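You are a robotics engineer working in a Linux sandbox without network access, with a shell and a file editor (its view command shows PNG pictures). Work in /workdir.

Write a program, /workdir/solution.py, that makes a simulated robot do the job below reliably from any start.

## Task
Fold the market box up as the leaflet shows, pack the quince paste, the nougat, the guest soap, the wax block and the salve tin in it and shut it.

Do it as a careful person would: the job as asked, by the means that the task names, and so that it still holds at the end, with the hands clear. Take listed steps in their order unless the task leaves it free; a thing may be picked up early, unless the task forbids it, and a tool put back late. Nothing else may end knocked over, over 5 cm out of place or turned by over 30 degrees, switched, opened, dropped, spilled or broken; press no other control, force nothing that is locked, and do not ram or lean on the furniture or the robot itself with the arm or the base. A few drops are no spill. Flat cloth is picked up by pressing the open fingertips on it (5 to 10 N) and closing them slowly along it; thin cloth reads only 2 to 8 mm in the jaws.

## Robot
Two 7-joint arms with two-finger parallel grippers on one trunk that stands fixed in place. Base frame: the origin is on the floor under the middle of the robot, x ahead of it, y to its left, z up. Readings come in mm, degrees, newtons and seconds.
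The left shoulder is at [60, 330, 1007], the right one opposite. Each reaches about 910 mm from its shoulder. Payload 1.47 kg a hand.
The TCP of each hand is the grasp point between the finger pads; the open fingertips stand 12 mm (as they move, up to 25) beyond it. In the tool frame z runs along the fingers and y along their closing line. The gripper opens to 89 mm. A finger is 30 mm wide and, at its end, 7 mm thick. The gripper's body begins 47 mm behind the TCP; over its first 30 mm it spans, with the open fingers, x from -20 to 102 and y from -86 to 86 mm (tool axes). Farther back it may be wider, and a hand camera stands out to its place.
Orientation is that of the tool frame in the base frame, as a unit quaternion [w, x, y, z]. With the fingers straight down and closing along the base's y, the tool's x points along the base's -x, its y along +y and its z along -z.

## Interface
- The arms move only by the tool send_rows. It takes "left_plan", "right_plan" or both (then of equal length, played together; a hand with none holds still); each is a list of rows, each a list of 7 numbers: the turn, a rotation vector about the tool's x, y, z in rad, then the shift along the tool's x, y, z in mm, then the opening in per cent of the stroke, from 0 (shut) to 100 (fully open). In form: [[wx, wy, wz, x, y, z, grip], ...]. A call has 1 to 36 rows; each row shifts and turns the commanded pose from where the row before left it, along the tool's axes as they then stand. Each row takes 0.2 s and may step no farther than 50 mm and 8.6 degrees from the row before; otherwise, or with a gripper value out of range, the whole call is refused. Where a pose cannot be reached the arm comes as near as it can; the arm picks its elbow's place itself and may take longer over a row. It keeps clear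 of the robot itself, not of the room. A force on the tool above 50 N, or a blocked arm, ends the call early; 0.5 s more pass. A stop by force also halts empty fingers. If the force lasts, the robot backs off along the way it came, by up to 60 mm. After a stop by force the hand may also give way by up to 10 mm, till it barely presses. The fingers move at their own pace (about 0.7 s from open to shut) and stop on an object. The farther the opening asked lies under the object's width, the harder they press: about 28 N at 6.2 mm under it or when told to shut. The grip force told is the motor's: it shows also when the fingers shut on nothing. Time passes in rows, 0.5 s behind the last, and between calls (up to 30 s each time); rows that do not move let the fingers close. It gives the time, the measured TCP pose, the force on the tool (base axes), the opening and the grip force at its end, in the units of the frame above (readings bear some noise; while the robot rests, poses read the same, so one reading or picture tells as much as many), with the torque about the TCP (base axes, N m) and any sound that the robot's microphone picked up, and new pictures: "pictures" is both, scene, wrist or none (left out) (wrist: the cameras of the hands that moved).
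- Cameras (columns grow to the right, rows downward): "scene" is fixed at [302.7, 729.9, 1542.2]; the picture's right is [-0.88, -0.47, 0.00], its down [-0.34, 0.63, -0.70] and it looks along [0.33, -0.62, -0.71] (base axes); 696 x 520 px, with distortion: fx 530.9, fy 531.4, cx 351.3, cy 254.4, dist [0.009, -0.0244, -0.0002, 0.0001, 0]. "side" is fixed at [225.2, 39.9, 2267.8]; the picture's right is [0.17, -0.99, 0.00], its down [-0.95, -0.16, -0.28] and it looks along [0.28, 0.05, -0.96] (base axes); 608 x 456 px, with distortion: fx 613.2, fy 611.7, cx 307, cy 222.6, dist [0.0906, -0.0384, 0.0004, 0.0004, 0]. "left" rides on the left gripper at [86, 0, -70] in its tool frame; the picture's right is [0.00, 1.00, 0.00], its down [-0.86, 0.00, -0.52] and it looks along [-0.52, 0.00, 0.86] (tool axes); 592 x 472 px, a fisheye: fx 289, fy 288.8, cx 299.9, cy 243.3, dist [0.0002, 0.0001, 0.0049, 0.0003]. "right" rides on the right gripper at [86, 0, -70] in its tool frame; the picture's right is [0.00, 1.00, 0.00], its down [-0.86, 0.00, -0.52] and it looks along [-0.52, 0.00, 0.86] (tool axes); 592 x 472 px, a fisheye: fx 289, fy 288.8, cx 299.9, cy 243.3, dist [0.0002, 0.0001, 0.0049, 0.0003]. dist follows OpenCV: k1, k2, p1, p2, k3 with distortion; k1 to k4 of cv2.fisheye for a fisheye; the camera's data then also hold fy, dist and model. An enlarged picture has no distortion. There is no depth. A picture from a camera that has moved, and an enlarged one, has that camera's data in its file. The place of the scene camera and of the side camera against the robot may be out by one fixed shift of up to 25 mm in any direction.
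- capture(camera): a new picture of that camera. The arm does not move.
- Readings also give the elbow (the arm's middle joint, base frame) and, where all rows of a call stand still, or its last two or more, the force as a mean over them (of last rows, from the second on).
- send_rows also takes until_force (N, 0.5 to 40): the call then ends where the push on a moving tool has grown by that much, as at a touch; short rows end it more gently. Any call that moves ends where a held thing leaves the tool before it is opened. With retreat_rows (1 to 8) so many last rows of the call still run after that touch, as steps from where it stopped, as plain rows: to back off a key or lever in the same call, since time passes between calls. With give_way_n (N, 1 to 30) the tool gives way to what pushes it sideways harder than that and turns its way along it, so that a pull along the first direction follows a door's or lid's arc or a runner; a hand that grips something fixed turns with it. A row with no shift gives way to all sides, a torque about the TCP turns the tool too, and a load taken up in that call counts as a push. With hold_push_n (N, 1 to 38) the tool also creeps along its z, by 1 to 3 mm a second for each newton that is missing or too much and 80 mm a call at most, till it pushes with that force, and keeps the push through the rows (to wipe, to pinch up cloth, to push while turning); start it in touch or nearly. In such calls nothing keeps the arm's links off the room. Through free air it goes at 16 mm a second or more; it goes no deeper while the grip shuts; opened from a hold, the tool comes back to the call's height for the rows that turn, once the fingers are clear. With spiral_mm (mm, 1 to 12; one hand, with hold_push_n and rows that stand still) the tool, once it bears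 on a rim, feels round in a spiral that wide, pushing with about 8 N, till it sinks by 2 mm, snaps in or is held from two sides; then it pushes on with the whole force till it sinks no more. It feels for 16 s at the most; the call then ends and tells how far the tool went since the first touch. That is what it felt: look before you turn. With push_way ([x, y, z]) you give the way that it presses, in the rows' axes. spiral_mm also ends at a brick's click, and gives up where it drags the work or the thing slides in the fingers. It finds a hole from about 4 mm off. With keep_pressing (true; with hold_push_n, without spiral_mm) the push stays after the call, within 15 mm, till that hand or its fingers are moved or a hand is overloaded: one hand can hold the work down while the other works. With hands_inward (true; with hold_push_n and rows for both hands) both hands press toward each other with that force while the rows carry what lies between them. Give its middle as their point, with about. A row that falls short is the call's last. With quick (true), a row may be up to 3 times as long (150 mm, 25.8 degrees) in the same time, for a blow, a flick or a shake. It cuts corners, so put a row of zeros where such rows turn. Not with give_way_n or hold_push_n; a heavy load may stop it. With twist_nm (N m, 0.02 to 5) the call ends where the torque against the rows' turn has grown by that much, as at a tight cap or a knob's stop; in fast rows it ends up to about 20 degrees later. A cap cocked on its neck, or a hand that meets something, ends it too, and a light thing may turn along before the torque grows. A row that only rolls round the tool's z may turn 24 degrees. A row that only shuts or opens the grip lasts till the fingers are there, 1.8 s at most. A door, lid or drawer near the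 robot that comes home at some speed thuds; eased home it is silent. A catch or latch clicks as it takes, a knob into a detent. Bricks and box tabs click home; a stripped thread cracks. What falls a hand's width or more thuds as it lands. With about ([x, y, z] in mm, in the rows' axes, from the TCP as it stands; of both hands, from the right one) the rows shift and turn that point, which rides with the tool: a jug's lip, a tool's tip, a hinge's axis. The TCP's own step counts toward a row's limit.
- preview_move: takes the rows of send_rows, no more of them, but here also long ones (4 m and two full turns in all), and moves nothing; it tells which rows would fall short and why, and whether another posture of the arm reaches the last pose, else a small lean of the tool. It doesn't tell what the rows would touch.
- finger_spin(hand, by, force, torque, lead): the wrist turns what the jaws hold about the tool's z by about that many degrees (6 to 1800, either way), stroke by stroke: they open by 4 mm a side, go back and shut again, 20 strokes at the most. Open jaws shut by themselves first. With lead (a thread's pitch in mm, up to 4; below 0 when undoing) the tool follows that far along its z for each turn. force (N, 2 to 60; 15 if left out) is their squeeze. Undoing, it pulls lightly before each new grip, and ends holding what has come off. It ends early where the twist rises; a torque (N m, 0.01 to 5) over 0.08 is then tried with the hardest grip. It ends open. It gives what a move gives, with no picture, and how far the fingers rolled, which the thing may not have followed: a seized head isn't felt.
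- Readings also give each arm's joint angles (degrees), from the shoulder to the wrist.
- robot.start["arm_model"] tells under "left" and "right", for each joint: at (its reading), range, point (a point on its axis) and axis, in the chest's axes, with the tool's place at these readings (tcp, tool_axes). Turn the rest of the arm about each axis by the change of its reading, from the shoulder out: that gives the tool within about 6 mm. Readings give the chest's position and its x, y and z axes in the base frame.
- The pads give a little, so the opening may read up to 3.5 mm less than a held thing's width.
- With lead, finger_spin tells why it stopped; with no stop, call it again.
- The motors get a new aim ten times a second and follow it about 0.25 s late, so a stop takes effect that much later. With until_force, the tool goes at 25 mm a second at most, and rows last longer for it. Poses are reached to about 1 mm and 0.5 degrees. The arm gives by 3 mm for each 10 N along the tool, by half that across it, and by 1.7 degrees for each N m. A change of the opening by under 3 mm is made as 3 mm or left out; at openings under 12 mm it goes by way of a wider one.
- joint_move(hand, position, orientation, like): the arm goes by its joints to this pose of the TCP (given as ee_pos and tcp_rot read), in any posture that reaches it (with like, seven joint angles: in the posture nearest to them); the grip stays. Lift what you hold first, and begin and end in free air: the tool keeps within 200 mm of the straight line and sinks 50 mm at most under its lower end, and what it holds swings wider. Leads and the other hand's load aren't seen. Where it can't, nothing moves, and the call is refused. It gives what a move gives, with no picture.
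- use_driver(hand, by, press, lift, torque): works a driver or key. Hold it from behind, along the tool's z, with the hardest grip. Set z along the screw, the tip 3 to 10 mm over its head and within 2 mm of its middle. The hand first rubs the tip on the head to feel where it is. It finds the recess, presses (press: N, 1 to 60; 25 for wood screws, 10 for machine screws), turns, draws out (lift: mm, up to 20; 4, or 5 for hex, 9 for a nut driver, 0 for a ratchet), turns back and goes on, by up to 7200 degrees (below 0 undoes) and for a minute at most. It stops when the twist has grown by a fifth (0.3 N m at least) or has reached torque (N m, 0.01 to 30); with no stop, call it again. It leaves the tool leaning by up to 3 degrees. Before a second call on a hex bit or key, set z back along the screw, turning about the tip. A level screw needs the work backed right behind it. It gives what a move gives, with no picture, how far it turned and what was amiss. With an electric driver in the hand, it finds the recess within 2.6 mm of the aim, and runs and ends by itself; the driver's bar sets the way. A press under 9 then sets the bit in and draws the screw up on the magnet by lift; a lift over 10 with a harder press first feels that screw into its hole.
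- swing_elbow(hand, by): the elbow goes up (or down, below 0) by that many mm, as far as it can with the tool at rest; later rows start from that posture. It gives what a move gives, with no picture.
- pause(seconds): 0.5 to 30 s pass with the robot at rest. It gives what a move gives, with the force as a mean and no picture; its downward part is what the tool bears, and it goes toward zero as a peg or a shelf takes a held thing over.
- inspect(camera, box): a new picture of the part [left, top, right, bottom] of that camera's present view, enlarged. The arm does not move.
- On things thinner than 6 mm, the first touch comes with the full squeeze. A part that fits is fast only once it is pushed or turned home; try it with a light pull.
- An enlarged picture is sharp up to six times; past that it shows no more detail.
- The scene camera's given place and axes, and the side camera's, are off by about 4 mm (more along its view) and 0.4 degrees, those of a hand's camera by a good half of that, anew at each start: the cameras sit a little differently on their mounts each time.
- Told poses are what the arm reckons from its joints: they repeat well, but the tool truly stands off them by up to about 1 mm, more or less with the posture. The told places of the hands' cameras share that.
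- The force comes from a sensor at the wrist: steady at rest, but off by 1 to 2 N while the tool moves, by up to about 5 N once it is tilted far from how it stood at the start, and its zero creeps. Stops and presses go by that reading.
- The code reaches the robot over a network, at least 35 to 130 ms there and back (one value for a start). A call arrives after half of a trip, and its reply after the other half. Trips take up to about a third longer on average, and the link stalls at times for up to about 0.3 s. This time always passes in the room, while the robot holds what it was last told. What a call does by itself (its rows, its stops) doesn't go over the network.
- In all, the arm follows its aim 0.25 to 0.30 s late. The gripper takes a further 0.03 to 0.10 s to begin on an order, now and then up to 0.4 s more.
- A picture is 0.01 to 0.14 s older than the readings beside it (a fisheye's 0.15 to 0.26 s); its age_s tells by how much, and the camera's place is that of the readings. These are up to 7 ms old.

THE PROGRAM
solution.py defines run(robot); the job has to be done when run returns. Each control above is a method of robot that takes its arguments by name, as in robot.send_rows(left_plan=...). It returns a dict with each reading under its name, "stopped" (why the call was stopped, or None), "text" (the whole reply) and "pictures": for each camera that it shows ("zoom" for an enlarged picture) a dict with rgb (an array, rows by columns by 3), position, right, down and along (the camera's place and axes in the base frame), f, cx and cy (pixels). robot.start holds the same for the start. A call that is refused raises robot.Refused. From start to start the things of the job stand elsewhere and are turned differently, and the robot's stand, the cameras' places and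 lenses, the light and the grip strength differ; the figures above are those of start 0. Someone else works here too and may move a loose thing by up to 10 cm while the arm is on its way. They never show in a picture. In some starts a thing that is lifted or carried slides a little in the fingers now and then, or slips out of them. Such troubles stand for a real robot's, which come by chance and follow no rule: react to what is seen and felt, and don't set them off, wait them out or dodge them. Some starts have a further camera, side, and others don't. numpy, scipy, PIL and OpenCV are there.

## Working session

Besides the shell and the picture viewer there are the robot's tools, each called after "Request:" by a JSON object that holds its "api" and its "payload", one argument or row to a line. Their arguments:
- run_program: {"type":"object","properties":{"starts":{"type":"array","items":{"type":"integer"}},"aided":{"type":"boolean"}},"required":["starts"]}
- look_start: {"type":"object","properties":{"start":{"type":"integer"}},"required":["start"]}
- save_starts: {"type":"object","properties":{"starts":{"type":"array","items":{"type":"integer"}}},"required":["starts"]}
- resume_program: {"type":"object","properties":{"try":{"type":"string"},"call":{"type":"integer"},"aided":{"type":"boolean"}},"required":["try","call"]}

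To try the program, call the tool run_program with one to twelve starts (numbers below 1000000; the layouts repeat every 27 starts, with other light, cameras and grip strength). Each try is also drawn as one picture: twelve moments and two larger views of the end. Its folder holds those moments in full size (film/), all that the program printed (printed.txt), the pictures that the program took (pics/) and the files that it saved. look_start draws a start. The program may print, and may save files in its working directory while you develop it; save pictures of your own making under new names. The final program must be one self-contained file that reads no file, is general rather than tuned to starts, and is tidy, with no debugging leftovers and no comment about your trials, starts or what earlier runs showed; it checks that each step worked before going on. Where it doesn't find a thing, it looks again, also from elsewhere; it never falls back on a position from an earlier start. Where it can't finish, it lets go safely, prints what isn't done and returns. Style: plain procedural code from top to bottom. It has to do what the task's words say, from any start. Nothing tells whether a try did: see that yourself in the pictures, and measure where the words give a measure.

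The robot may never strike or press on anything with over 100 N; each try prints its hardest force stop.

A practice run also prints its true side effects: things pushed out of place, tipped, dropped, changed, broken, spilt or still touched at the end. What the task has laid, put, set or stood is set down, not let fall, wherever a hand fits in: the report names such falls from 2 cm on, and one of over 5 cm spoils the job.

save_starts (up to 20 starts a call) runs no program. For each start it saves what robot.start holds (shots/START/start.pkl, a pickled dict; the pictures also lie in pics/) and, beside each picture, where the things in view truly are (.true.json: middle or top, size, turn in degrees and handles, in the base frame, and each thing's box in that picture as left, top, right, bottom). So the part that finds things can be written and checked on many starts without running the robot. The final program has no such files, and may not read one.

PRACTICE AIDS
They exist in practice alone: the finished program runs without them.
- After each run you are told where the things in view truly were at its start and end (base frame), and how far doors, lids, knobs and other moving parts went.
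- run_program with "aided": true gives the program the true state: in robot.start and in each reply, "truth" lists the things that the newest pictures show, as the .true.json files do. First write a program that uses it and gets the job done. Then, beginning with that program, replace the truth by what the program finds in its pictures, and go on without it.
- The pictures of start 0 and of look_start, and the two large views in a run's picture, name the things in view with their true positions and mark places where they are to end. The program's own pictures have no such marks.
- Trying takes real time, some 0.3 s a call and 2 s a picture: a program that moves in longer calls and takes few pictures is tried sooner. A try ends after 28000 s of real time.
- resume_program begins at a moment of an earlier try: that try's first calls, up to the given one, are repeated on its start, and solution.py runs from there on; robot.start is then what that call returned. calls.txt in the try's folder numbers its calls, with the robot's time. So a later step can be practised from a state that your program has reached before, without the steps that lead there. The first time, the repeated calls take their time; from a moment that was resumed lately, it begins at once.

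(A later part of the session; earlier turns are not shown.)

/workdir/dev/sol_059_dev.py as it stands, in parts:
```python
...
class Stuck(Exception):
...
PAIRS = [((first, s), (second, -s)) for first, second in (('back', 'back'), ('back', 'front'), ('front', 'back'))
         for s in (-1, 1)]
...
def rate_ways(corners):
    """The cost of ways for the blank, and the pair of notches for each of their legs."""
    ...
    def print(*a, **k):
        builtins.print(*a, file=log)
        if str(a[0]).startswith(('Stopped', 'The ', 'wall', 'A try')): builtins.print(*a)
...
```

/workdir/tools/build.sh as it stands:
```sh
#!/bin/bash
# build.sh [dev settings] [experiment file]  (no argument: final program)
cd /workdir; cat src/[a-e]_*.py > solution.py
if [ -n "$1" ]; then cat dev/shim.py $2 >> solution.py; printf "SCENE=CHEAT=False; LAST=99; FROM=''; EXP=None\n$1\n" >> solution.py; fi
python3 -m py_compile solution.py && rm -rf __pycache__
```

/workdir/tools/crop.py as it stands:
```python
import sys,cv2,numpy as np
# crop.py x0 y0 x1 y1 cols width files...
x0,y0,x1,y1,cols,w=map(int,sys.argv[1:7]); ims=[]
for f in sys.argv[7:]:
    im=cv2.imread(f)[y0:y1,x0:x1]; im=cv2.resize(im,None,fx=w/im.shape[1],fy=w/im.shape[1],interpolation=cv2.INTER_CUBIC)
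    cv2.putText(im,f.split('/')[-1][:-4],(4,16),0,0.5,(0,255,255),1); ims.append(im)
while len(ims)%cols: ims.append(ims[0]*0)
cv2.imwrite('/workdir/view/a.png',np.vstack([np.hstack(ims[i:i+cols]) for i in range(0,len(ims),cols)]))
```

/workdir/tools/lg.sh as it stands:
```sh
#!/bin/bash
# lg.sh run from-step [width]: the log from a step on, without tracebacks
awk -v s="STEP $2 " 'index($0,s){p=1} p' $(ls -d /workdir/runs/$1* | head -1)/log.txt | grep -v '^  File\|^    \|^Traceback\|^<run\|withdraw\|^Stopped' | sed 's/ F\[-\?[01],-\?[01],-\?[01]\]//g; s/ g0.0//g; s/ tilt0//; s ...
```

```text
truly, at the start (base frame, mm): market box middle [588.0, -37.0, 741.0], turned -31.0 degrees; quince paste middle [570.0, -400.0, 750.0], turned -169.0 degrees; market box inside top [588.0, -36.0, 742.0], turned -31.0 degrees; nougat middle [561.0, -321.0, 750.0], turned 38.0 degrees; guest soap middle [671.0, -306.0, 750.0], turned 59.0 degrees; wax block middle [595.0, 292.0, 750.0], turned -64.0 degrees; salve tin middle [498.0, 278.0, 750.0], turned -126.0 degrees; market box left back ear middle [541.0, 102.0, 741.0], turned to 0.0 degrees (shut 90.0, open 0.0); market box left side middle [492.0, 20.0, 741.0], turned to -0.0 degrees (shut 90.0, open 0.0); market box left lid wing middle [598.0, 179.0, 741.0], turned to 0.0 degrees (shut 90.0, open 0.0); market box left front ear middle [442.0, -64.0, 741.0], turned to -0.0 degrees (shut 90.0, open 0.0); market box back wall middle [637.0, 45.0, 741.0], turned to -0.0 degrees (shut 90.0, open 0.0); market box lid middle [683.0, 124.0, 741.0], turned to 0.0 degrees (shut 90.0, open 0.0); market box front wall middle [539.0, -120.0, 741.0], turned to -0.0 degrees (shut 90.0, open 0.0); market box wall top middle [524.0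, -144.0, 741.0], turned to -0.0 degrees (shut 90.0, open 0.0); market box lid flap middle [728.0, 199.0, 741.0], turned to 0.0 degrees (shut 90.0, open 0.0)
truly, at the end (base frame, mm): market box middle [521.0, -17.0, 741.0], turned 1.0 degrees; quince paste middle [560.0, -46.0, 752.0], turned 180.0 degrees; market box inside top [521.0, -16.0, 742.0], turned 1.0 degrees; nougat middle [483.0, -45.0, 752.0], turned -179.0 degrees; guest soap middle [522.0, 11.0, 752.0], turned -89.0 degrees; salve tin middle [575.0, 5.0, 752.0], turned -132.0 degrees; market box wall top middle [522.0, -85.0, 792.0], turned to 83.8 degrees (shut 90.0, open 0.0); market box left front ear middle [465.0, -86.0, 766.0], turned to 89.6 degrees (shut 90.0, open 0.0); market box front wall middle [522.0, -88.0, 767.0], turned to 89.5 degrees (shut 90.0, open 0.0); market box inner wall middle [522.0, -82.0, 768.0], turned to 95.4 degrees (shut 90.0, open 0.0); market box lid flap middle [522.0, -78.0, 771.0], turned to 87.5 degrees (shut 90.0, open 0.0); market box left back ear middle [461.0, 50.0, 766.0], turned to 89.5 degrees (shut 90.0, open 0.0); market box right front ear middle [580.0, -84.0, 767.0], turned to 89.6 degrees (shut 90.0, open 0.0); market box back wall middle [520.0, 54.0, 767.0], turned to 87.6 degrees (shut 90.0, open 0.0); market box left lid wing middle [440.0, -16.0, 773.0], turned to 92.6 degrees (shut 90.0, open 0.0); market box left side middle [435.0, -19.0, 767.0], turned to 90.2 degrees (shut 90.0, open 0.0)
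truly, parts that move: market box left back ear turns from 90 (shut) to 0 (open) degrees: 0 at the start, -3.7 to 170 on the way, 89.5 at the end; market box left side turns from 90 (shut) to 0 (open) degrees: -0 at the start, -0 to 138 on the way, 90.2 at the end; market box left lid wing turns from 90 (shut) to 0 (open) degrees: 0 at the start, -0.1 to 172 on the way, 92.6 at the end; market box left front ear turns from 90 (shut) to 0 (open) degrees: -0 at the start, -3.8 to 168.2 on the way, 89.6 at the end; market box back wall turns from 90 (shut) to 0 (open) degrees: -0 at the start, -1.8 to 90.5 on the way, 87.6 at the end; market box lid turns from 90 (shut) to 0 (open) degrees: 0 at the start, -0.7 to 92.2 on the way, 92.2 at the end; market box front wall turns from 90 (shut) to 0 (open) degrees: -0 at the start, -0.6 to 90.8 on the way, 89.5 at the end; market box wall top turns from 90 (shut) to 0 (open) degrees: -0 at the start, -0 to 100.2 on the way, 83.8 at the end
The box is folded, packed and shut.

start 216: the program ran to its end; ended at 491 s after 284 calls; force stops 0; side effects: none; picture: runs/085_start216/film.png
truly, at the start (base frame, mm): market box middle [598.0, 13.0, 741.0], turned -31.0 degrees; quince paste middle [572.0, -224.0, 750.0], turned 167.0 degrees; market box inside top [599.0, 14.0, 742.0], turned -31.0 degrees; nougat middle [752.0, -178.0, 750.0], turned -158.0 degrees; guest soap middle [674.0, -334.0, 750.0], turned 112.0 degrees; wax block middle [673.0, 368.0, 750.0], turned 31.0 degrees; salve tin middle [662.0, 502.0, 750.0], turned 63.0 degrees; market box left back ear middle [553.0, 152.0, 741.0], turned to 0.0 degrees (shut 90.0, open 0.0); market box left lid wing middle [611.0, 229.0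, 741.0], turned to 0.0 degrees (shut 90.0, open 0.0); market box left side middle [503.0, 71.0, 741.0], turned to -0.0 degrees (shut 90.0, open 0.0); market box back wall middle [648.0, 95.0, 741.0], turned to -0.0 degrees (shut 90.0, open 0.0); market box lid middle [696.0, 173.0, 741.0], turned to 0.0 degrees (shut 90.0, open 0.0); market box left front ear middle [452.0, -12.0, 741.0], turned to -0.0 degrees (shut 90.0, open 0.0); market box lid flap middle [741.0, 247.0, 741.0], turned to 0.0 degrees (shut 90.0, open 0.0); market box front wall middle [548.0, -69.0, 741.0], turned to -0.0 degrees (shut 90.0, open 0.0); market box right lid wing middle [784.0, 123.0, 741.0], turned to 0.0 degrees (shut 90.0, open 0.0)
truly, at the end (base frame, mm): market box middle [526.0, -15.0, 741.0], turned 0.0 degrees; quince paste middle [564.0, -45.0, 752.0], turned -1.0 degrees; market box inside top [526.0, -14.0, 742.0], turned 0.0 degrees; nougat middle [487.0, -47.0, 752.0], turned 3.0 degrees; guest soap middle [527.0, 14.0, 752.0], turned -91.0 degrees; wax block middle [474.0, 11.0, 752.0], turned 59.0 degrees; salve tin middle [578.0, 8.0, 752.0], turned 50.0 degrees; market box wall top middle [526.0, -83.0, 792.0], turned to 83.7 degrees (shut 90.0, open 0.0); market box left front ear middle [469.0, -83.0, 766.0], turned to 89.6 degrees (shut 90.0, open 0.0); market box front wall middle [526.0, -86.0, 767.0], turned to 89.5 degrees (shut 90.0, open 0.0); market box inner wall middle [526.0, -80.0, 768.0], turned to 95.4 degrees (shut 90.0, open 0.0); market box lid flap middle [526.0, -76.0, 770.0], turned to 87.2 degrees (shut 90.0, open 0.0); market box left back ear middle [468.0, 53.0, 766.0], turned to 89.5 degrees (shut 90.0, open 0.0); market box right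 front ear middle [583.0, -83.0, 767.0], turned to 89.6 degrees (shut 90.0, open 0.0); market box back wall middle [526.0, 57.0, 767.0], turned to 87.6 degrees (shut 90.0, open 0.0); market box right back ear middle [585.0, 53.0, 767.0], turned to 89.5 degrees (shut 90.0, open 0.0)
truly, parts that move: market box left back ear turns from 90 (shut) to 0 (open) degrees: 0 at the start, -4.5 to 168.5 on the way, 89.5 at the end; market box left lid wing turns from 90 (shut) to 0 (open) degrees: 0 at the start, -0.1 to 172 on the way, 92.8 at the end; market box left side turns from 90 (shut) to 0 (open) degrees: -0 at the start, -0 to 138.5 on the way, 90.1 at the end; market box back wall turns from 90 (shut) to 0 (open) degrees: -0 at the start, -1.8 to 90.5 on the way, 87.6 at the end; market box lid turns from 90 (shut) to 0 (open) degrees: 0 at the start, -0.8 to 92.5 on the way, 92.5 at the end; market box left front ear turns from 90 (shut) to 0 (open) degrees: -0 at the start, -4.5 to 167.4 on the way, 89.6 at the end; market box lid flap turns from 90 (shut) to 0 (open) degrees: 0 at the start, 0 to 104.9 on the way, 87.2 at the end; market box front wall turns from 90 (shut) to 0 (open) degrees: -0 at the start, -0.7 to 90.8 on the way, 89.5 at the end
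The box is folded, packed and shut.

start 217: the program ran to its end; ended at 566 s after 317 calls; force stops 0; side effects: none; picture: runs/085_start217/film.png
truly, at the start (base frame, mm): market box middle [585.0, 69.0, 741.0], turned -15.0 degrees; quince paste middle [573.0, -157.0, 750.0], turned -180.0 degrees; market box inside top [586.0, 70.0, 742.0], turned -15.0 degrees; nougat middle [709.0, -175.0, 750.0], turned -174.0 degrees; guest soap middle [467.0, -119.0, 750.0], turned -143.0 degrees; wax block middle [617.0, 461.0, 750.0], turned 120.0 degrees; salve tin middle [523.0, 412.0, 750.0], turned -89.0 degrees; market box left back ear middle [502.0, 190.0, 741.0], turned to 0.0 degrees (shut 90.0, open 0.0); market box left lid wing middle [537.0, 280.0, 741.0], turned to 0.0 degrees (shut 90.0, open 0.0); market box inner wall middle [546.0, -78.0, 741.0], turned to -0.0 degrees (shut 90.0, open 0.0); market box left front ear middle [452.0, 4.0, 741.0], turned to -0.0 degrees (shut 90.0, open 0.0); market box wall top middle [553.0, -51.0, 741.0], turned to -0.0 degrees (shut 90.0, open 0.0); market box front wall middle [560.0, -24.0, 741.0], turned to -0.0 degrees (shut 90.0, open 0.0); market box left side middle [477.0, 98.0, 741.0], turned to 0.0 degrees (shut 90.0, open 0.0); market box lid middle [634.0, 250.0, 741.0], turned to 0.0 degrees (shut 90.0, open 0.0); market box back wall middle [610.0, 162.0, 741.0], turned to -0.0 degrees (shut 90.0, open 0.0)
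truly, at the end (base frame, mm): market box middle [527.0, -17.0, 741.0], turned 0.0 degrees; quince paste middle [569.0, -46.0, 752.0], turned -1.0 degrees; market box inside top [527.0, -15.0, 742.0], turned 0.0 degrees; nougat middle [490.0, -49.0, 752.0], turned 0.0 degrees; guest soap middle [528.0, 13.0, 752.0], turned -91.0 degrees; wax block middle [476.0, 9.0, 752.0], turned 118.0 degrees; market box wall top middle [527.0, -85.0, 792.0], turned to 84.6 degrees (shut 90.0, open 0.0); market box left front ear middle [470.0, -84.0, 766.0], turned to 89.6 degrees (shut 90.0, open 0.0); market box front wall middle [527.0, -88.0, 767.0], turned to 89.5 degrees (shut 90.0, open 0.0); market box inner wall middle [527.0, -81.0, 767.0], turned to 94.5 degrees (shut 90.0, open 0.0); market box lid flap middle [527.0, -77.0, 769.0], turned to 86.8 degrees (shut 90.0, open 0.0); market box left back ear middle [469.0, 52.0, 766.0], turned to 89.5 degrees (shut 90.0, open 0.0); market box right front ear middle [584.0, -85.0, 767.0], turned to 89.6 degrees (shut 90.0, open 0.0); market box back wall middle [527.0, 55.0, 767.0], turned to 87.6 degrees (shut 90.0, open 0.0); market box left lid wing middle [446.0, -13.0, 772.0], turned to 92.8 degrees (shut 90.0, open 0.0); market box left side middle [441.0, -16.0, 767.0], turned to 89.8 degrees (shut 90.0, open 0.0)
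truly, parts that move: market box left back ear turns from 90 (shut) to 0 (open) degrees: 0 at the start, -3.9 to 170.8 on the way, 89.5 at the end; market box left lid wing turns from 90 (shut) to 0 (open) degrees: 0 at the start, -0.2 to 172 on the way, 92.8 at the end; market box inner wall turns from 90 (shut) to 0 (open) degrees: -0 at the start, -0.2 to 107.4 on the way, 94.5 at the end; market box left front ear turns from 90 (shut) to 0 (open) degrees: -0 at the start, -3.9 to 168.8 on the way, 89.6 at the end; market box wall top turns from 90 (shut) to 0 (open) degrees: -0 at the start, -0.2 to 99.6 on the way, 84.6 at the end; market box front wall turns from 90 (shut) to 0 (open) degrees: -0 at the start, -0.8 to 91 on the way, 89.5 at the end; market box left side turns from 90 (shut) to 0 (open) degrees: 0 at the start, 0 to 138 on the way, 89.8 at the end; market box lid turns from 90 (shut) to 0 (open) degrees: 0 at the start, -0.8 to 93 on the way, 93 at the end
The box is folded, packed and shut.

start 218: the program ran to its end; ended at 548 s after 307 calls; force stops 0; side effects: none; picture: runs/085_start218/film.png
truly, at the start (base frame, mm): market box middle [583.0, 140.0, 741.0], turned 143.0 degrees; quince paste middle [482.0, -309.0, 750.0], turned 31.0 degrees; market box inside top [582.0, 139.0, 742.0], turned 143.0 degrees; nougat middle [602.0, -261.0, 750.0], turned -73.0 degrees; guest soap middle [681.0, -291.0, 750.0], turned -156.0 degrees; wax block middle [498.0, 378.0, 750.0], turned -94.0 degrees; salve tin middle [556.0, 549.0, 750.0], turned -21.0 degrees; market box lid flap middle [419.0, -80.0, 741.0], turned to 0.0 degrees (shut 90.0, open 0.0); market box lid middle [471.0, -10.0, 741.0], turned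 to -0.0 degrees (shut 90.0, open 0.0); market box left lid wing middle [550.0, -74.0, 741.0], turned to 0.0 degrees (shut 90.0, open 0.0); market box right lid wing middle [388.0, 48.0, 741.0], turned to 0.0 degrees (shut 90.0, open 0.0); market box back wall middle [526.0, 63.0, 741.0], turned to -0.0 degrees (shut 90.0, open 0.0); market box left back ear middle [615.0, -3.0, 741.0], turned to 0.0 degrees (shut 90.0, open 0.0); market box right back ear middle [437.0, 130.0, 741.0], turned to 0.0 degrees (shut 90.0, open 0.0); market box right side middle [494.0, 207.0, 741.0], turned to 0.0 degrees (shut 90.0, open 0.0); market box right front ear middle [552.0, 284.0, 741.0], turned to -0.0 degrees (shut 90.0, open 0.0)
truly, at the end (base frame, mm): market box middle [529.0, -15.0, 741.0], turned 0.0 degrees; quince paste middle [569.0, -43.0, 752.0], turned -180.0 degrees; market box inside top [529.0, -14.0, 742.0], turned 0.0 degrees; nougat middle [488.0, -43.0, 752.0], turned -180.0 degrees; guest soap middle [529.0, 15.0, 752.0], turned 90.0 degrees; wax block middle [478.0, 10.0, 752.0], turned -120.0 degrees; salve tin middle [584.0, 9.0, 752.0], turned -39.0 degrees; market box wall top middle [529.0, -83.0, 792.0], turned to 84.9 degrees (shut 90.0, open 0.0); market box left front ear middle [472.0, -83.0, 766.0], turned to 89.6 degrees (shut 90.0, open 0.0); market box front wall middle [529.0, -86.0, 767.0], turned to 89.5 degrees (shut 90.0, open 0.0); market box inner wall middle [529.0, -80.0, 767.0], turned to 94.2 degrees (shut 90.0, open 0.0); market box lid flap middle [529.0, -76.0, 772.0], turned to 88.6 degrees (shut 90.0, open 0.0); market box left back ear middle [470.0, 53.0, 766.0], turned to 89.5 degrees (shut 90.0, open 0.0); market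 box right front ear middle [587.0, -83.0, 767.0], turned to 89.6 degrees (shut 90.0, open 0.0); market box back wall middle [529.0, 56.0, 767.0], turned to 88.3 degrees (shut 90.0, open 0.0); market box left lid wing middle [448.0, -13.0, 773.0], turned to 91.9 degrees (shut 90.0, open 0.0)
truly, parts that move: market box lid flap turns from 90 (shut) to 0 (open) degrees: 0 at the start, 0 to 105.5 on the way, 88.6 at the end; market box lid turns from 90 (shut) to 0 (open) degrees: -0 at the start, -1.3 to 91.3 on the way, 91.3 at the end; market box left lid wing turns from 90 (shut) to 0 (open) degrees: 0 at the start, 0 to 172 on the way, 91.9 at the end; market box right lid wing turns from 90 (shut) to 0 (open) degrees: 0 at the start, -0.1 to 172 on the way, 91.9 at the end; market box back wall turns from 90 (shut) to 0 (open) degrees: -0 at the start, -2.6 to 90.5 on the way, 88.3 at the end; market box left back ear turns from 90 (shut) to 0 (open) degrees: 0 at the start, -3.8 to 170.4 on the way, 89.5 at the end; market box right back ear turns from 90 (shut) to 0 (open) degrees: 0 at the start, -5.5 to 168.6 on the way, 89.5 at the end; market box right side turns from 90 (shut) to 0 (open) degrees: 0 at the start, -6.7 to 139 on the way, 89 at the end
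The box is folded, packed and shut.

start 219: the program ran to its end; ended at 546 s after 308 calls; force stops 0; side effects: none; picture: runs/085_start219/film.png
truly, at the start (base frame, mm): market box middle [601.0, 20.0, 741.0], turned 21.0 degrees; quince paste middle [695.0, -334.0, 750.0], turned -152.0 degrees; market box inside top [600.0, 22.0, 742.0], turned 21.0 degrees; nougat middle [876.0, -128.0, 750.0], turned 141.0 degrees; guest soap middle [528.0, -212.0, 750.0], turned 110.0 degrees; wax block middle [602.0, 415.0, 750.0], turned 79.0 degrees; salve tin middle [563.0, 552.0, 750.0], turned -7.0 degrees; market box lid flap middle [502.0, 277.0, 741.0], turned to 0.0 degrees (shut 90.0, open 0.0); market box left front ear middle [531.0, -110.0, 741.0], turned to -0.0 degrees (shut 90.0, open 0.0); market box lid middle [533.0, 196.0, 741.0], turned to -0.0 degrees (shut 90.0, open 0.0); market box left lid wing middle [437.0, 162.0, 741.0], turned to 0.0 degrees (shut 90.0, open 0.0); market box left side middle [496.0, -19.0, 741.0], turned to 0.0 degrees (shut 90.0, open 0.0); market box right lid wing middle [627.0, 235.0, 741.0], turned to 0.0 degrees (shut 90.0, open 0.0); market box back wall middle [566.0, 110.0, 741.0], turned to -0.0 degrees (shut 90.0, open 0.0); market box left back ear middle [462.0, 70.0, 741.0], turned to 0.0 degrees (shut 90.0, open 0.0); market box wall top middle [645.0, -95.0, 741.0], turned to -0.0 degrees (shut 90.0, open 0.0)
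truly, at the end (base frame, mm): market box middle [579.0, -18.0, 741.0], turned 0.0 degrees; quince paste middle [620.0, -49.0, 752.0], turned 4.0 degrees; market box inside top [579.0, -16.0, 742.0], turned 0.0 degrees; nougat middle [543.0, -50.0, 752.0], turned 0.0 degrees; guest soap middle [582.0, 13.0, 752.0], turned -91.0 degrees; wax block middle [529.0, 8.0, 752.0], turned 59.0 degrees; salve tin middle [634.0, 6.0, 752.0], turned -21.0 degrees; market box left front ear middle [521.0, -85.0, 766.0], turned to 89.6 degrees (shut 90.0, open 0.0); market box wall top middle [579.0, -86.0, 792.0], turned to 84.3 degrees (shut 90.0, open 0.0); market box front wall middle [578.0, -89.0, 767.0], turned to 89.5 degrees (shut 90.0, open 0.0); market box inner wall middle [579.0, -82.0, 767.0], turned to 94.8 degrees (shut 90.0, open 0.0); market box lid flap middle [579.0, -79.0, 769.0], turned to 88.3 degrees (shut 90.0, open 0.0); market box left back ear middle [521.0, 50.0, 766.0], turned to 90.1 degrees (shut 90.0, open 0.0); market box back wall middle [579.0, 53.0, 767.0], turned to 89.0 degrees (shut 90.0, open 0.0); market box right front ear middle [636.0, -86.0, 767.0], turned to 89.6 degrees (shut 90.0, open 0.0); market box left lid wing middle [497.0, -15.0, 772.0], turned to 92.5 degrees (shut 90.0, open 0.0)
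truly, parts that move: market box lid flap turns from 90 (shut) to 0 (open) degrees: 0 at the start, 0 to 103.5 on the way, 88.3 at the end; market box left front ear turns from 90 (shut) to 0 (open) degrees: -0 at the start, -4.8 to 168.3 on the way, 89.6 at the end; market box lid turns from 90 (shut) to 0 (open) degrees: -0 at the start, -0.7 to 91.7 on the way, 91.7 at the end; market box left lid wing turns from 90 (shut) to 0 (open) degrees: 0 at the start, -0.1 to 172 on the way, 92.5 at the end; market box left side turns from 90 (shut) to 0 (open) degrees: 0 at the start, -0.2 to 138.6 on the way, 89.9 at the end; market box right lid wing turns from 90 (shut) to 0 (open) degrees: 0 at the start, 0 to 172 on the way, 92.5 at the end; market box back wall turns from 90 (shut) to 0 (open) degrees: -0 at the start, -1.8 to 90.5 on the way, 89 at the end; market box left back ear turns from 90 (shut) to 0 (open) degrees: 0 at the start, -4.8 to 167.7 on the way, 90.1 at the end
The box is folded, packed and shut.

start 220: the program ran to its end; ended at 507 s after 290 calls; force stops 0; side effects: none; picture: runs/085_start220/film.png
truly, at the start (base frame, mm): market box middle [500.0, 12.0, 741.0], turned -22.0 degrees; quince paste middle [724.0, -295.0, 750.0], turned 87.0 degrees; market box inside top [501.0, 14.0, 742.0], turned -22.0 degrees; nougat middle [466.0, -339.0, 750.0], turned 140.0 degrees; guest soap middle [578.0, -221.0, 750.0], turned 100.0 degrees; wax block middle [705.0, 308.0, 750.0], turned -176.0 degrees; salve tin middle [568.0, 497.0, 750.0], turned -128.0 degrees; market box left lid wing middle [478.0, 227.0, 741.0], turned to 0.0 degrees (shut 90.0, open 0.0); market box left back ear middle [433.0, 143.0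, 741.0], turned to 0.0 degrees (shut 90.0, open 0.0); market box lid middle [571.0, 186.0, 741.0], turned to 0.0 degrees (shut 90.0, open 0.0); market box lid flap middle [604.0, 266.0, 741.0], turned to 0.0 degrees (shut 90.0, open 0.0); market box back wall middle [536.0, 101.0, 741.0], turned to -0.0 degrees (shut 90.0, open 0.0); market box left side middle [397.0, 54.0, 741.0], turned to -0.0 degrees (shut 90.0, open 0.0); market box right lid wing middle [666.0, 150.0, 741.0], turned to 0.0 degrees (shut 90.0, open 0.0); market box inner wall middle [443.0, -128.0, 741.0], turned to -0.0 degrees (shut 90.0, open 0.0); market box right back ear middle [639.0, 58.0, 741.0], turned to 0.0 degrees (shut 90.0, open 0.0)
truly, at the end (base frame, mm): market box middle [475.0, -17.0, 741.0], turned 0.0 degrees; quince paste middle [514.0, -47.0, 752.0], turned -180.0 degrees; market box inside top [475.0, -16.0, 742.0], turned 0.0 degrees; guest soap middle [475.0, 11.0, 752.0], turned -90.0 degrees; wax block middle [426.0, 7.0, 752.0], turned 180.0 degrees; market box wall top middle [475.0, -85.0, 792.0], turned to 84.7 degrees (shut 90.0, open 0.0); market box left front ear middle [418.0, -85.0, 766.0], turned to 89.6 degrees (shut 90.0, open 0.0); market box front wall middle [475.0, -88.0, 767.0], turned to 89.5 degrees (shut 90.0, open 0.0); market box inner wall middle [475.0, -82.0, 767.0], turned to 94.4 degrees (shut 90.0, open 0.0); market box lid flap middle [475.0, -78.0, 772.0], turned to 87.7 degrees (shut 90.0, open 0.0); market box right front ear middle [532.0, -85.0, 767.0], turned to 89.6 degrees (shut 90.0, open 0.0); market box back wall middle [475.0, 54.0, 767.0], turned to 87.6 degrees (shut 90.0, open 0.0); market box left back ear middle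 [416.0, 50.0, 766.0], turned to 90.1 degrees (shut 90.0, open 0.0); market box right back ear middle [534.0, 50.0, 767.0], turned to 90.4 degrees (shut 90.0, open 0.0); market box lid middle [475.0, -11.0, 792.0], turned to 92.0 degrees (shut 90.0, open 0.0); market box left lid wing middle [393.0, -14.0, 773.0], turned to 92.0 degrees (shut 90.0, open 0.0)
truly, parts that move: market box left lid wing turns from 90 (shut) to 0 (open) degrees: 0 at the start, -0.1 to 172 on the way, 92 at the end; market box left back ear turns from 90 (shut) to 0 (open) degrees: 0 at the start, -3.9 to 168 on the way, 90.1 at the end; market box lid turns from 90 (shut) to 0 (open) degrees: 0 at the start, -0.6 to 92 on the way, 92 at the end; market box lid flap turns from 90 (shut) to 0 (open) degrees: 0 at the start, 0 to 103.7 on the way, 87.7 at the end; market box back wall turns from 90 (shut) to 0 (open) degrees: -0 at the start, -1.7 to 90.5 on the way, 87.6 at the end; market box left side turns from 90 (shut) to 0 (open) degrees: -0 at the start, -0 to 138.1 on the way, 90 at the end; market box right lid wing turns from 90 (shut) to 0 (open) degrees: 0 at the start, 0 to 172 on the way, 91.7 at the end; market box inner wall turns from 90 (shut) to 0 (open) degrees: -0 at the start, -0 to 107.7 on the way, 94.4 at the end
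The box is folded, packed and shut.
```

```bash
cd /workdir && head -c 600 runs/085_start209/printed.txt; echo; cut -c1-150 runs/085_start209/calls.txt | sed -n '60,100p'; for s in 210 215 217 220; do ls runs/085_start$s/pics/*_right.png | tail -6 | tr '\n' ' ' | sed 's/runs.085_start...\/pics\///g'; echo; done
```

```text
Stopped: the blank could not be brought to the table's edge. Not done: bringing the blank to the table's edge, folding up the side walls, folding in the ears, folding and locking the front wall, folding up the back wall, folding the lid's flap, folding the lid's wings, setting the box back on the table, packing the goods, shutting the box.

60 94.4 s send_rows
61 94.8 s capture
62 95.0 s capture
63 97.8 s send_rows
64 99.1 s pause
65 101.0 s send_rows
66 101.3 s capture
67 101.5 s capture
68 103.2 s send_rows
69 104.8 s send_rows
70 106.5 s send_rows
71 109.1 s send_rows
72 110.4 s send_rows
73 110.8 s capture
74 110.9 s capture
75 113.6 s send_rows
76 115.6 s send_rows
77 116.0 s capture
78 116.1 s capture
79 118.4 s send_rows
80 120.1 s send_rows
81 121.8 s send_rows
82 124.4 s send_rows
83 126.5 s send_rows
84 126.9 s capture
85 127.0 s capture
86 130.1 s send_rows
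87 131.3 s send_rows
88 131.7 s capture
89 131.8 s capture
90 134.2 s send_rows
91 135.8 s send_rows
92 137.5 s send_rows
93 140.1 s send_rows
94 142.2 s send_rows
95 142.6 s capture
96 142.7 s capture
97 145.5 s send_rows
98 146.8 s pause
99 148.7 s send_rows
100 149.1 s capture
298_right.png 300_right.png 302_right.png 308_right.png 315_right.png 322_right.png 
325_right.png 327_right.png 331_right.png 337_right.png 343_right.png 351_right.png 
330_right.png 332_right.png 334_right.png 341_right.png 348_right.png 355_right.png 
299_right.png 301_right.png 303_right.png 309_right.png 316_right.png 323_right.png 
```

View /workdir/runs/085_start209/film.png

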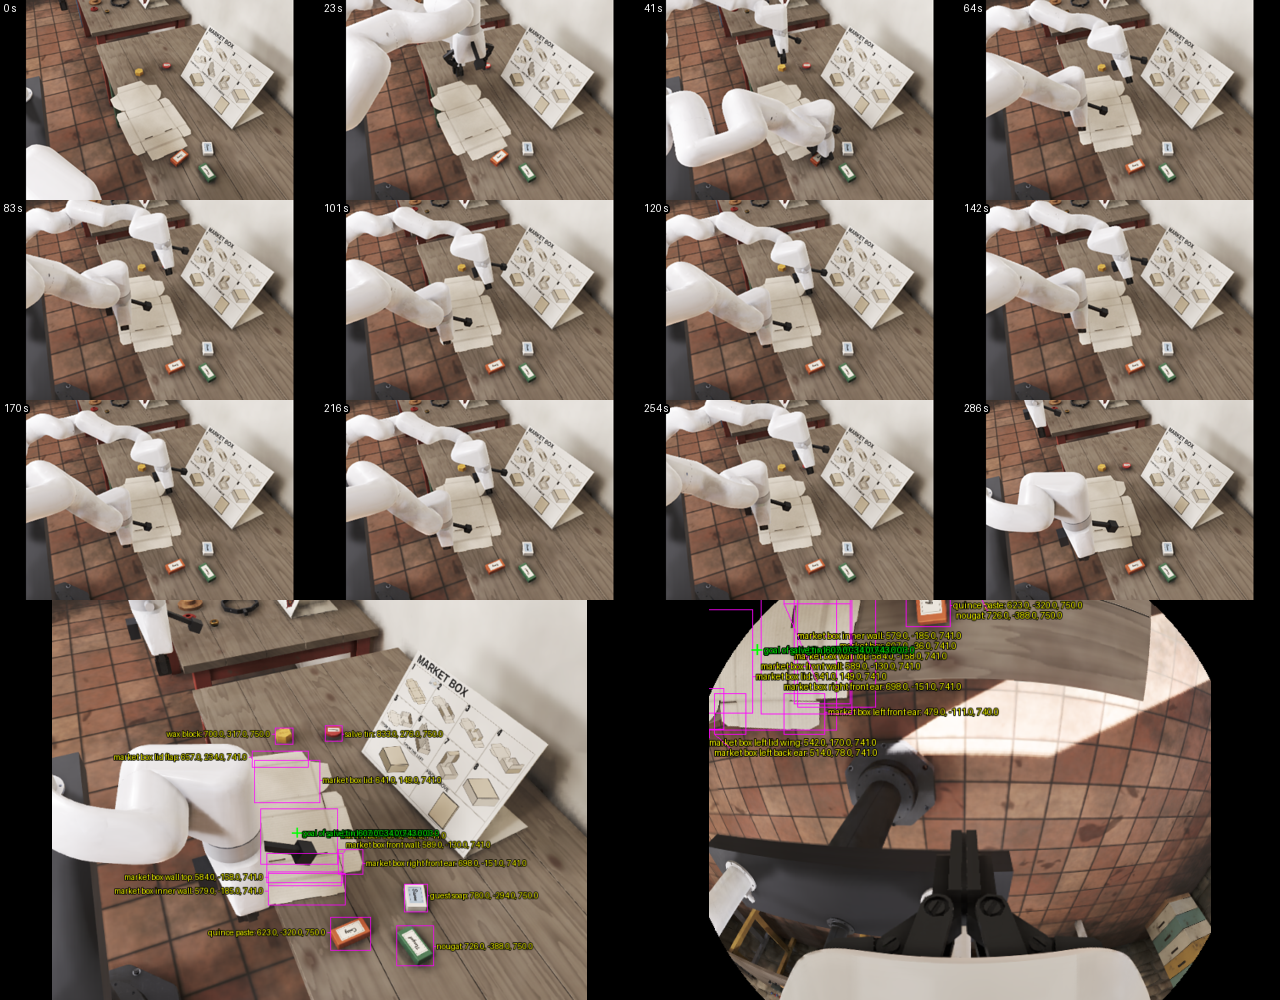

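```bash
cd /workdir && cat > dev/exp_plan.py <<'E'

_pw0 = plan_way
def plan_way():
    c, p = _pw0()
    print('   PLAN', np.round(c).astype(int).tolist(), [PAIRS[i] for i in p], 'cost %.0f' % rate_ways(c[None])[0][0])
    return c, p
E
tools/build.sh "SCENE=False; LAST=1" dev/exp_plan.py; python3 tools/crop.py 100 0 500 330 4 300 runs/085_start210/pics/302_right.png runs/085_start215/pics/331_right.png runs/085_start217/pics/334_right.png runs/085_start220/pics/303_right.png
```

```text
(no output)
```

Request:
{"api": "run_program", "payload": {
  "starts": [209],
  "aided": true
}}

```text
start 209: the program ran to its end; ended at 284 s after 198 calls; force stops 0; side effects: none; picture: runs/086_start209/film.png
truly, at the start (base frame, mm): market box middle [619.0, -78.0, 741.0], turned 4.0 degrees; quince paste middle [655.0, -290.0, 750.0], turned -158.0 degrees; market box inside top [619.0, -76.0, 742.0], turned 4.0 degrees; nougat middle [726.0, -388.0, 750.0], turned 97.0 degrees; guest soap middle [780.0, -294.0, 750.0], turned -112.0 degrees; wax block middle [674.0, 285.0, 750.0], turned 173.0 degrees; salve tin middle [833.0, 276.0, 750.0], turned 157.0 degrees
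truly, at the end (base frame, mm): market box middle [601.0, 16.0, 741.0], turned -14.0 degrees; quince paste middle [621.0, -319.0, 750.0], turned -176.0 degrees; market box inside top [601.0, 17.0, 743.0], turned -14.0 degrees; nougat middle [726.0, -388.0, 750.0], turned 97.0 degrees; guest soap middle [780.0, -294.0, 750.0], turned -112.0 degrees; wax block middle [676.0, 376.0, 750.0], turned -169.0 degrees; salve tin middle [833.0, 276.0, 750.0], turned 157.0 degrees; market box left lid wing middle [548.0, 226.0, 741.0], turned to -0.0 degrees (shut 90.0, open 0.0); market box left back ear middle [516.0, 136.0, 741.0], turned to 0.2 degrees (shut 90.0, open 0.0); market box lid flap middle [667.0, 283.0, 741.0], turned to 0.0 degrees (shut 90.0, open 0.0); market box inner wall middle [564.0, -131.0, 741.0], turned to -0.0 degrees (shut 90.0, open 0.0); market box lid middle [646.0, 198.0, 741.0], turned to 0.3 degrees (shut 90.0, open 0.0); market box wall top middle [571.0, -104.0, 741.0], turned to -0.0 degrees (shut 90.0, open 0.0); market box left front ear middle [469.0, -51.0, 740.0], turned to -1.4 degrees (shut 90.0, open 0.0); market box back wall middle [624.0, 109.0, 741.0], turned to -0.4 degrees (shut 90.0, open 0.0); market box front wall middle [577.0, -77.0, 741.0], turned to 0.2 degrees (shut 90.0, open 0.0)
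truly, parts that move: market box inner wall turns from 90 (shut) to 0 (open) degrees: -0 at the start, -0 to -0 on the way, -0 at the end; market box wall top turns from 90 (shut) to 0 (open) degrees: -0 at the start, -0 to -0 on the way, -0 at the end; market box lid flap turns from 90 (shut) to 0 (open) degrees: 0 at the start, 0 to 0 on the way, 0 at the end; market box front wall turns from 90 (shut) to 0 (open) degrees: -0 at the start, -0 to 0.2 on the way, 0.2 at the end; market box lid turns from 90 (shut) to 0 (open) degrees: 0 at the start, 0 to 0.3 on the way, 0.3 at the end; market box left front ear turns from 90 (shut) to 0 (open) degrees: -0 at the start, -7 to -0 on the way, -1.4 at the end; market box left side turns from 90 (shut) to 0 (open) degrees: -0 at the start, -1.1 to -0 on the way, -0.8 at the end; market box right lid wing turns from 90 (shut) to 0 (open) degrees: 0 at the start, 0 to 0.2 on the way, 0.2 at the end
Stopped: the blank could not be brought to the table's edge. Not done: bringing the blank to the table's edge, folding up the side walls, folding in the ears, folding and locking the front wall, folding up the back wall, folding the lid's flap, folding the lid's wings, setting the box back on the table, packing the goods, shutting the box.
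wall 811 sim 284
```

View /workdir/view/a.png

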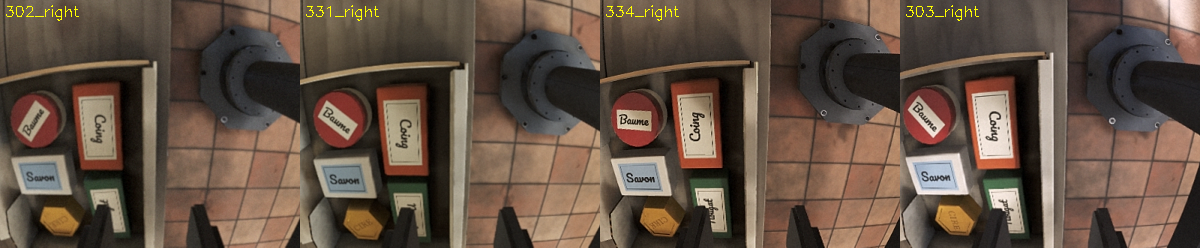

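```bash
cd /workdir && bash tools/lg.sh 086_start209 0 230 | grep "edge\|PLAN\|fit\|guide_blank" | head -50
```

```text
   fit find_blank L1 0.89 [619.0, -74.9, 4.3] z738.2 moved [-0.8, 2.0, 0.0] err(0.2,3.0,0.3) 
   edge [ 5.11e+02 -2.00e-03] wa[673, 287, 24] err(-1.2,2.0,1) z750 sa[832, 278, 0] err(-1.2,2.0,-7) z750 tilt0 qu[656, -288, 21] err(0.7,2.3,-1) z750 tilt0 no[726, -386, 98] err(0.1,1.5,1) z750 tilt0 gu[780, -291, 69] err(-0.4,2.
   PLAN [[619, -75, 4], [608, 38, -16], [530, -76, -55], [547, 0, -90], [525, 0, -90]] [(('back', 1), ('front', -1)), (('back', -1), ('front', 1)), (('back', -1), ('back', 1)), (('back', -1), ('back', 1))] cost 363
   PLAN [[619, -75, 4], [604, 30, -18], [555, -96, -66], [547, 0, -90], [525, 0, -90]] [(('back', 1), ('front', -1)), (('back', -1), ('front', 1)), (('back', -1), ('back', 1)), (('back', -1), ('back', 1))] cost 267
   PLAN [[619, -75, 4], [604, 36, -18], [520, -58, -52], [547, 3, -90], [525, 3, -90]] [(('back', 1), ('front', -1)), (('back', -1), ('front', 1)), (('back', -1), ('back', 1)), (('back', -1), ('back', 1))] cost 177
#31 50s guide_blank L[135,137,30] F[-1,0,-2] R[-107,-144,30] 
   fit see_blank L6 0.96 [618.1, -77.2, 4.0] z738.2 moved [-0.9, -2.2, -0.2] err(-0.9,0.9,0.0) 
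#35 53s guide_blank L[136,137,8] R[-108,-144,7] 
#36 55s guide_blank L[136,137,3] row 4 (left hand): touch
#37 56s guide_blank R[-108,-144,1] row 4 (right hand): touch
#38 63s guide_blank L[158,190,2] F[-1,-2,5] R[-151,25,-2] 
#39 64s guide_blank L[162,189,70] R[-154,24,69] 
   fit see_blank L7 0.65 [602.4, 7.6, -13.4] z739.9 moved [-1.7, -28.2, 4.9] err(0.5,-0.3,-0.4) 
   PLAN [[602, 8, -13], [606, 44, -18], [529, -68, -56], [547, 4, -90], [525, 4, -90]] [(('back', 1), ('front', -1)), (('back', -1), ('front', 1)), (('back', -1), ('back', 1)), (('back', -1), ('back', 1))] cost 168
#44 70s guide_blank L[135,138,29] F[0,0,-2] R[-108,-144,30] 
   fit see_blank L8 0.92 [602.4, 7.8, -13.5] z739.9 moved [-0.0, 0.2, -0.1] err(0.4,-0.1,-0.5) 
#48 74s guide_blank L[137,138,12] R[-108,-144,7] 
#49 76s guide_blank L[136,138,2] row 6 (left hand): touch
#50 78s guide_blank R[-108,-144,-6] 
#51 82s guide_blank L[127,157,1] F[0,-3,5] R[-115,-93,-2] 
#52 83s guide_blank L[131,161,70] R[-118,-96,69] 
   fit see_blank L9 0.60 [601.5, 14.2, -13.5] z740.4 moved [-4.4, -29.4, 4.2] err(0.7,-0.7,-0.5) 
   PLAN [[602, 14, -13], [609, 36, -16], [520, -54, -54], [547, -3, -90], [525, -3, -90]] [(('back', 1), ('front', -1)), (('back', -1), ('front', 1)), (('back', -1), ('back', 1)), (('back', -1), ('back', 1))] cost 168
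#56 88s guide_blank L[136,137,31] R[-108,-145,30] 
   fit see_blank L10 0.85 [601.6, 14.5, -13.6] z740.4 moved [0.0, 0.3, -0.1] err(0.7,-0.4,-0.6) 
#59 91s guide_blank L[135,137,8] R[-109,-144,6] 
#60 92s guide_blank L[137,138,1] row 5 (left hand): touch
#61 94s guide_blank R[-108,-145,-6] 
#62 97s guide_blank L[131,148,2] F[-2,-2,5] R[-105,-110,-1] 
#63 98s guide_blank L[136,152,68] R[-108,-111,70] 
   fit see_blank L11 0.68 [601.6, 14.7, -13.5] z740.3 moved [-7.4, -21.5, 2.8] err(0.6,-0.2,-0.5) 
   PLAN [[602, 15, -13], [605, 26, -18], [518, -72, -47], [547, -2, -90], [525, -2, -90]] [(('back', 1), ('front', -1)), (('back', -1), ('front', 1)), (('back', -1), ('back', 1)), (('back', -1), ('back', 1))] cost 170
#67 104s guide_blank L[136,137,31] R[-108,-144,30] 
   fit see_blank L12 0.86 [601.3, 14.5, -13.6] z740.3 moved [-0.2, -0.2, -0.1] err(0.4,-0.4,-0.6) 
#70 106s guide_blank L[136,137,9] R[-108,-145,7] 
#71 108s guide_blank L[137,139,1] row 5 (left hand): touch
#72 110s guide_blank R[-108,-144,-6] 
#73 112s guide_blank L[132,134,2] F[-1,-1,4] R[-110,-118,-2] 
#74 113s guide_blank L[136,137,70] R[-113,-120,69] 
   fit see_blank L13 0.78 [601.3, 15.5, -13.4] z740.1 moved [-3.3, -10.7, 4.4] err(0.2,0.5,-0.4) 
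   PLAN [[601, 15, -13], [605, 33, -18], [522, -60, -53], [547, -2, -90], [525, -2, -90]] [(('back', 1), ('front', -1)), (('back', -1), ('front', 1)), (('back', -1), ('back', 1)), (('back', -1), ('back', 1))] cost 168
#78 119s guide_blank L[134,138,28] R[-109,-143,30] 
   fit see_blank L14 0.85 [601.6, 14.5, -13.6] z740.1 moved [0.3, -1.0, -0.2] err(0.7,-0.4,-0.6) 
#82 123s guide_blank L[138,138,14] R[-108,-144,7] 
#83 125s guide_blank L[136,138,1] row 7 (left hand): touch
#84 127s guide_blank R[-108,-144,-6] 
#85 130s guide_blank L[131,141,2] F[-3,-2,5] R[-112,-109,-2] 
#86 131s guide_blank L[135,144,69] R[-115,-113,69] 
   fit see_blank L15 0.69 [601.5, 15.0, -13.5] z740.2 moved [-3.5, -18.3, 4.5] err(0.5,0.1,-0.5) 
   PLAN [[602, 15, -13], [607, 25, -17], [528, -69, -55], [547, 0, -90], [525, 0, -90]] [(('back', 1), ('front', -1)), (('back', -1), ('front', 1)), (('back', -1), ('back', 1)), (('back', -1), ('back', 1))] cost 168
```

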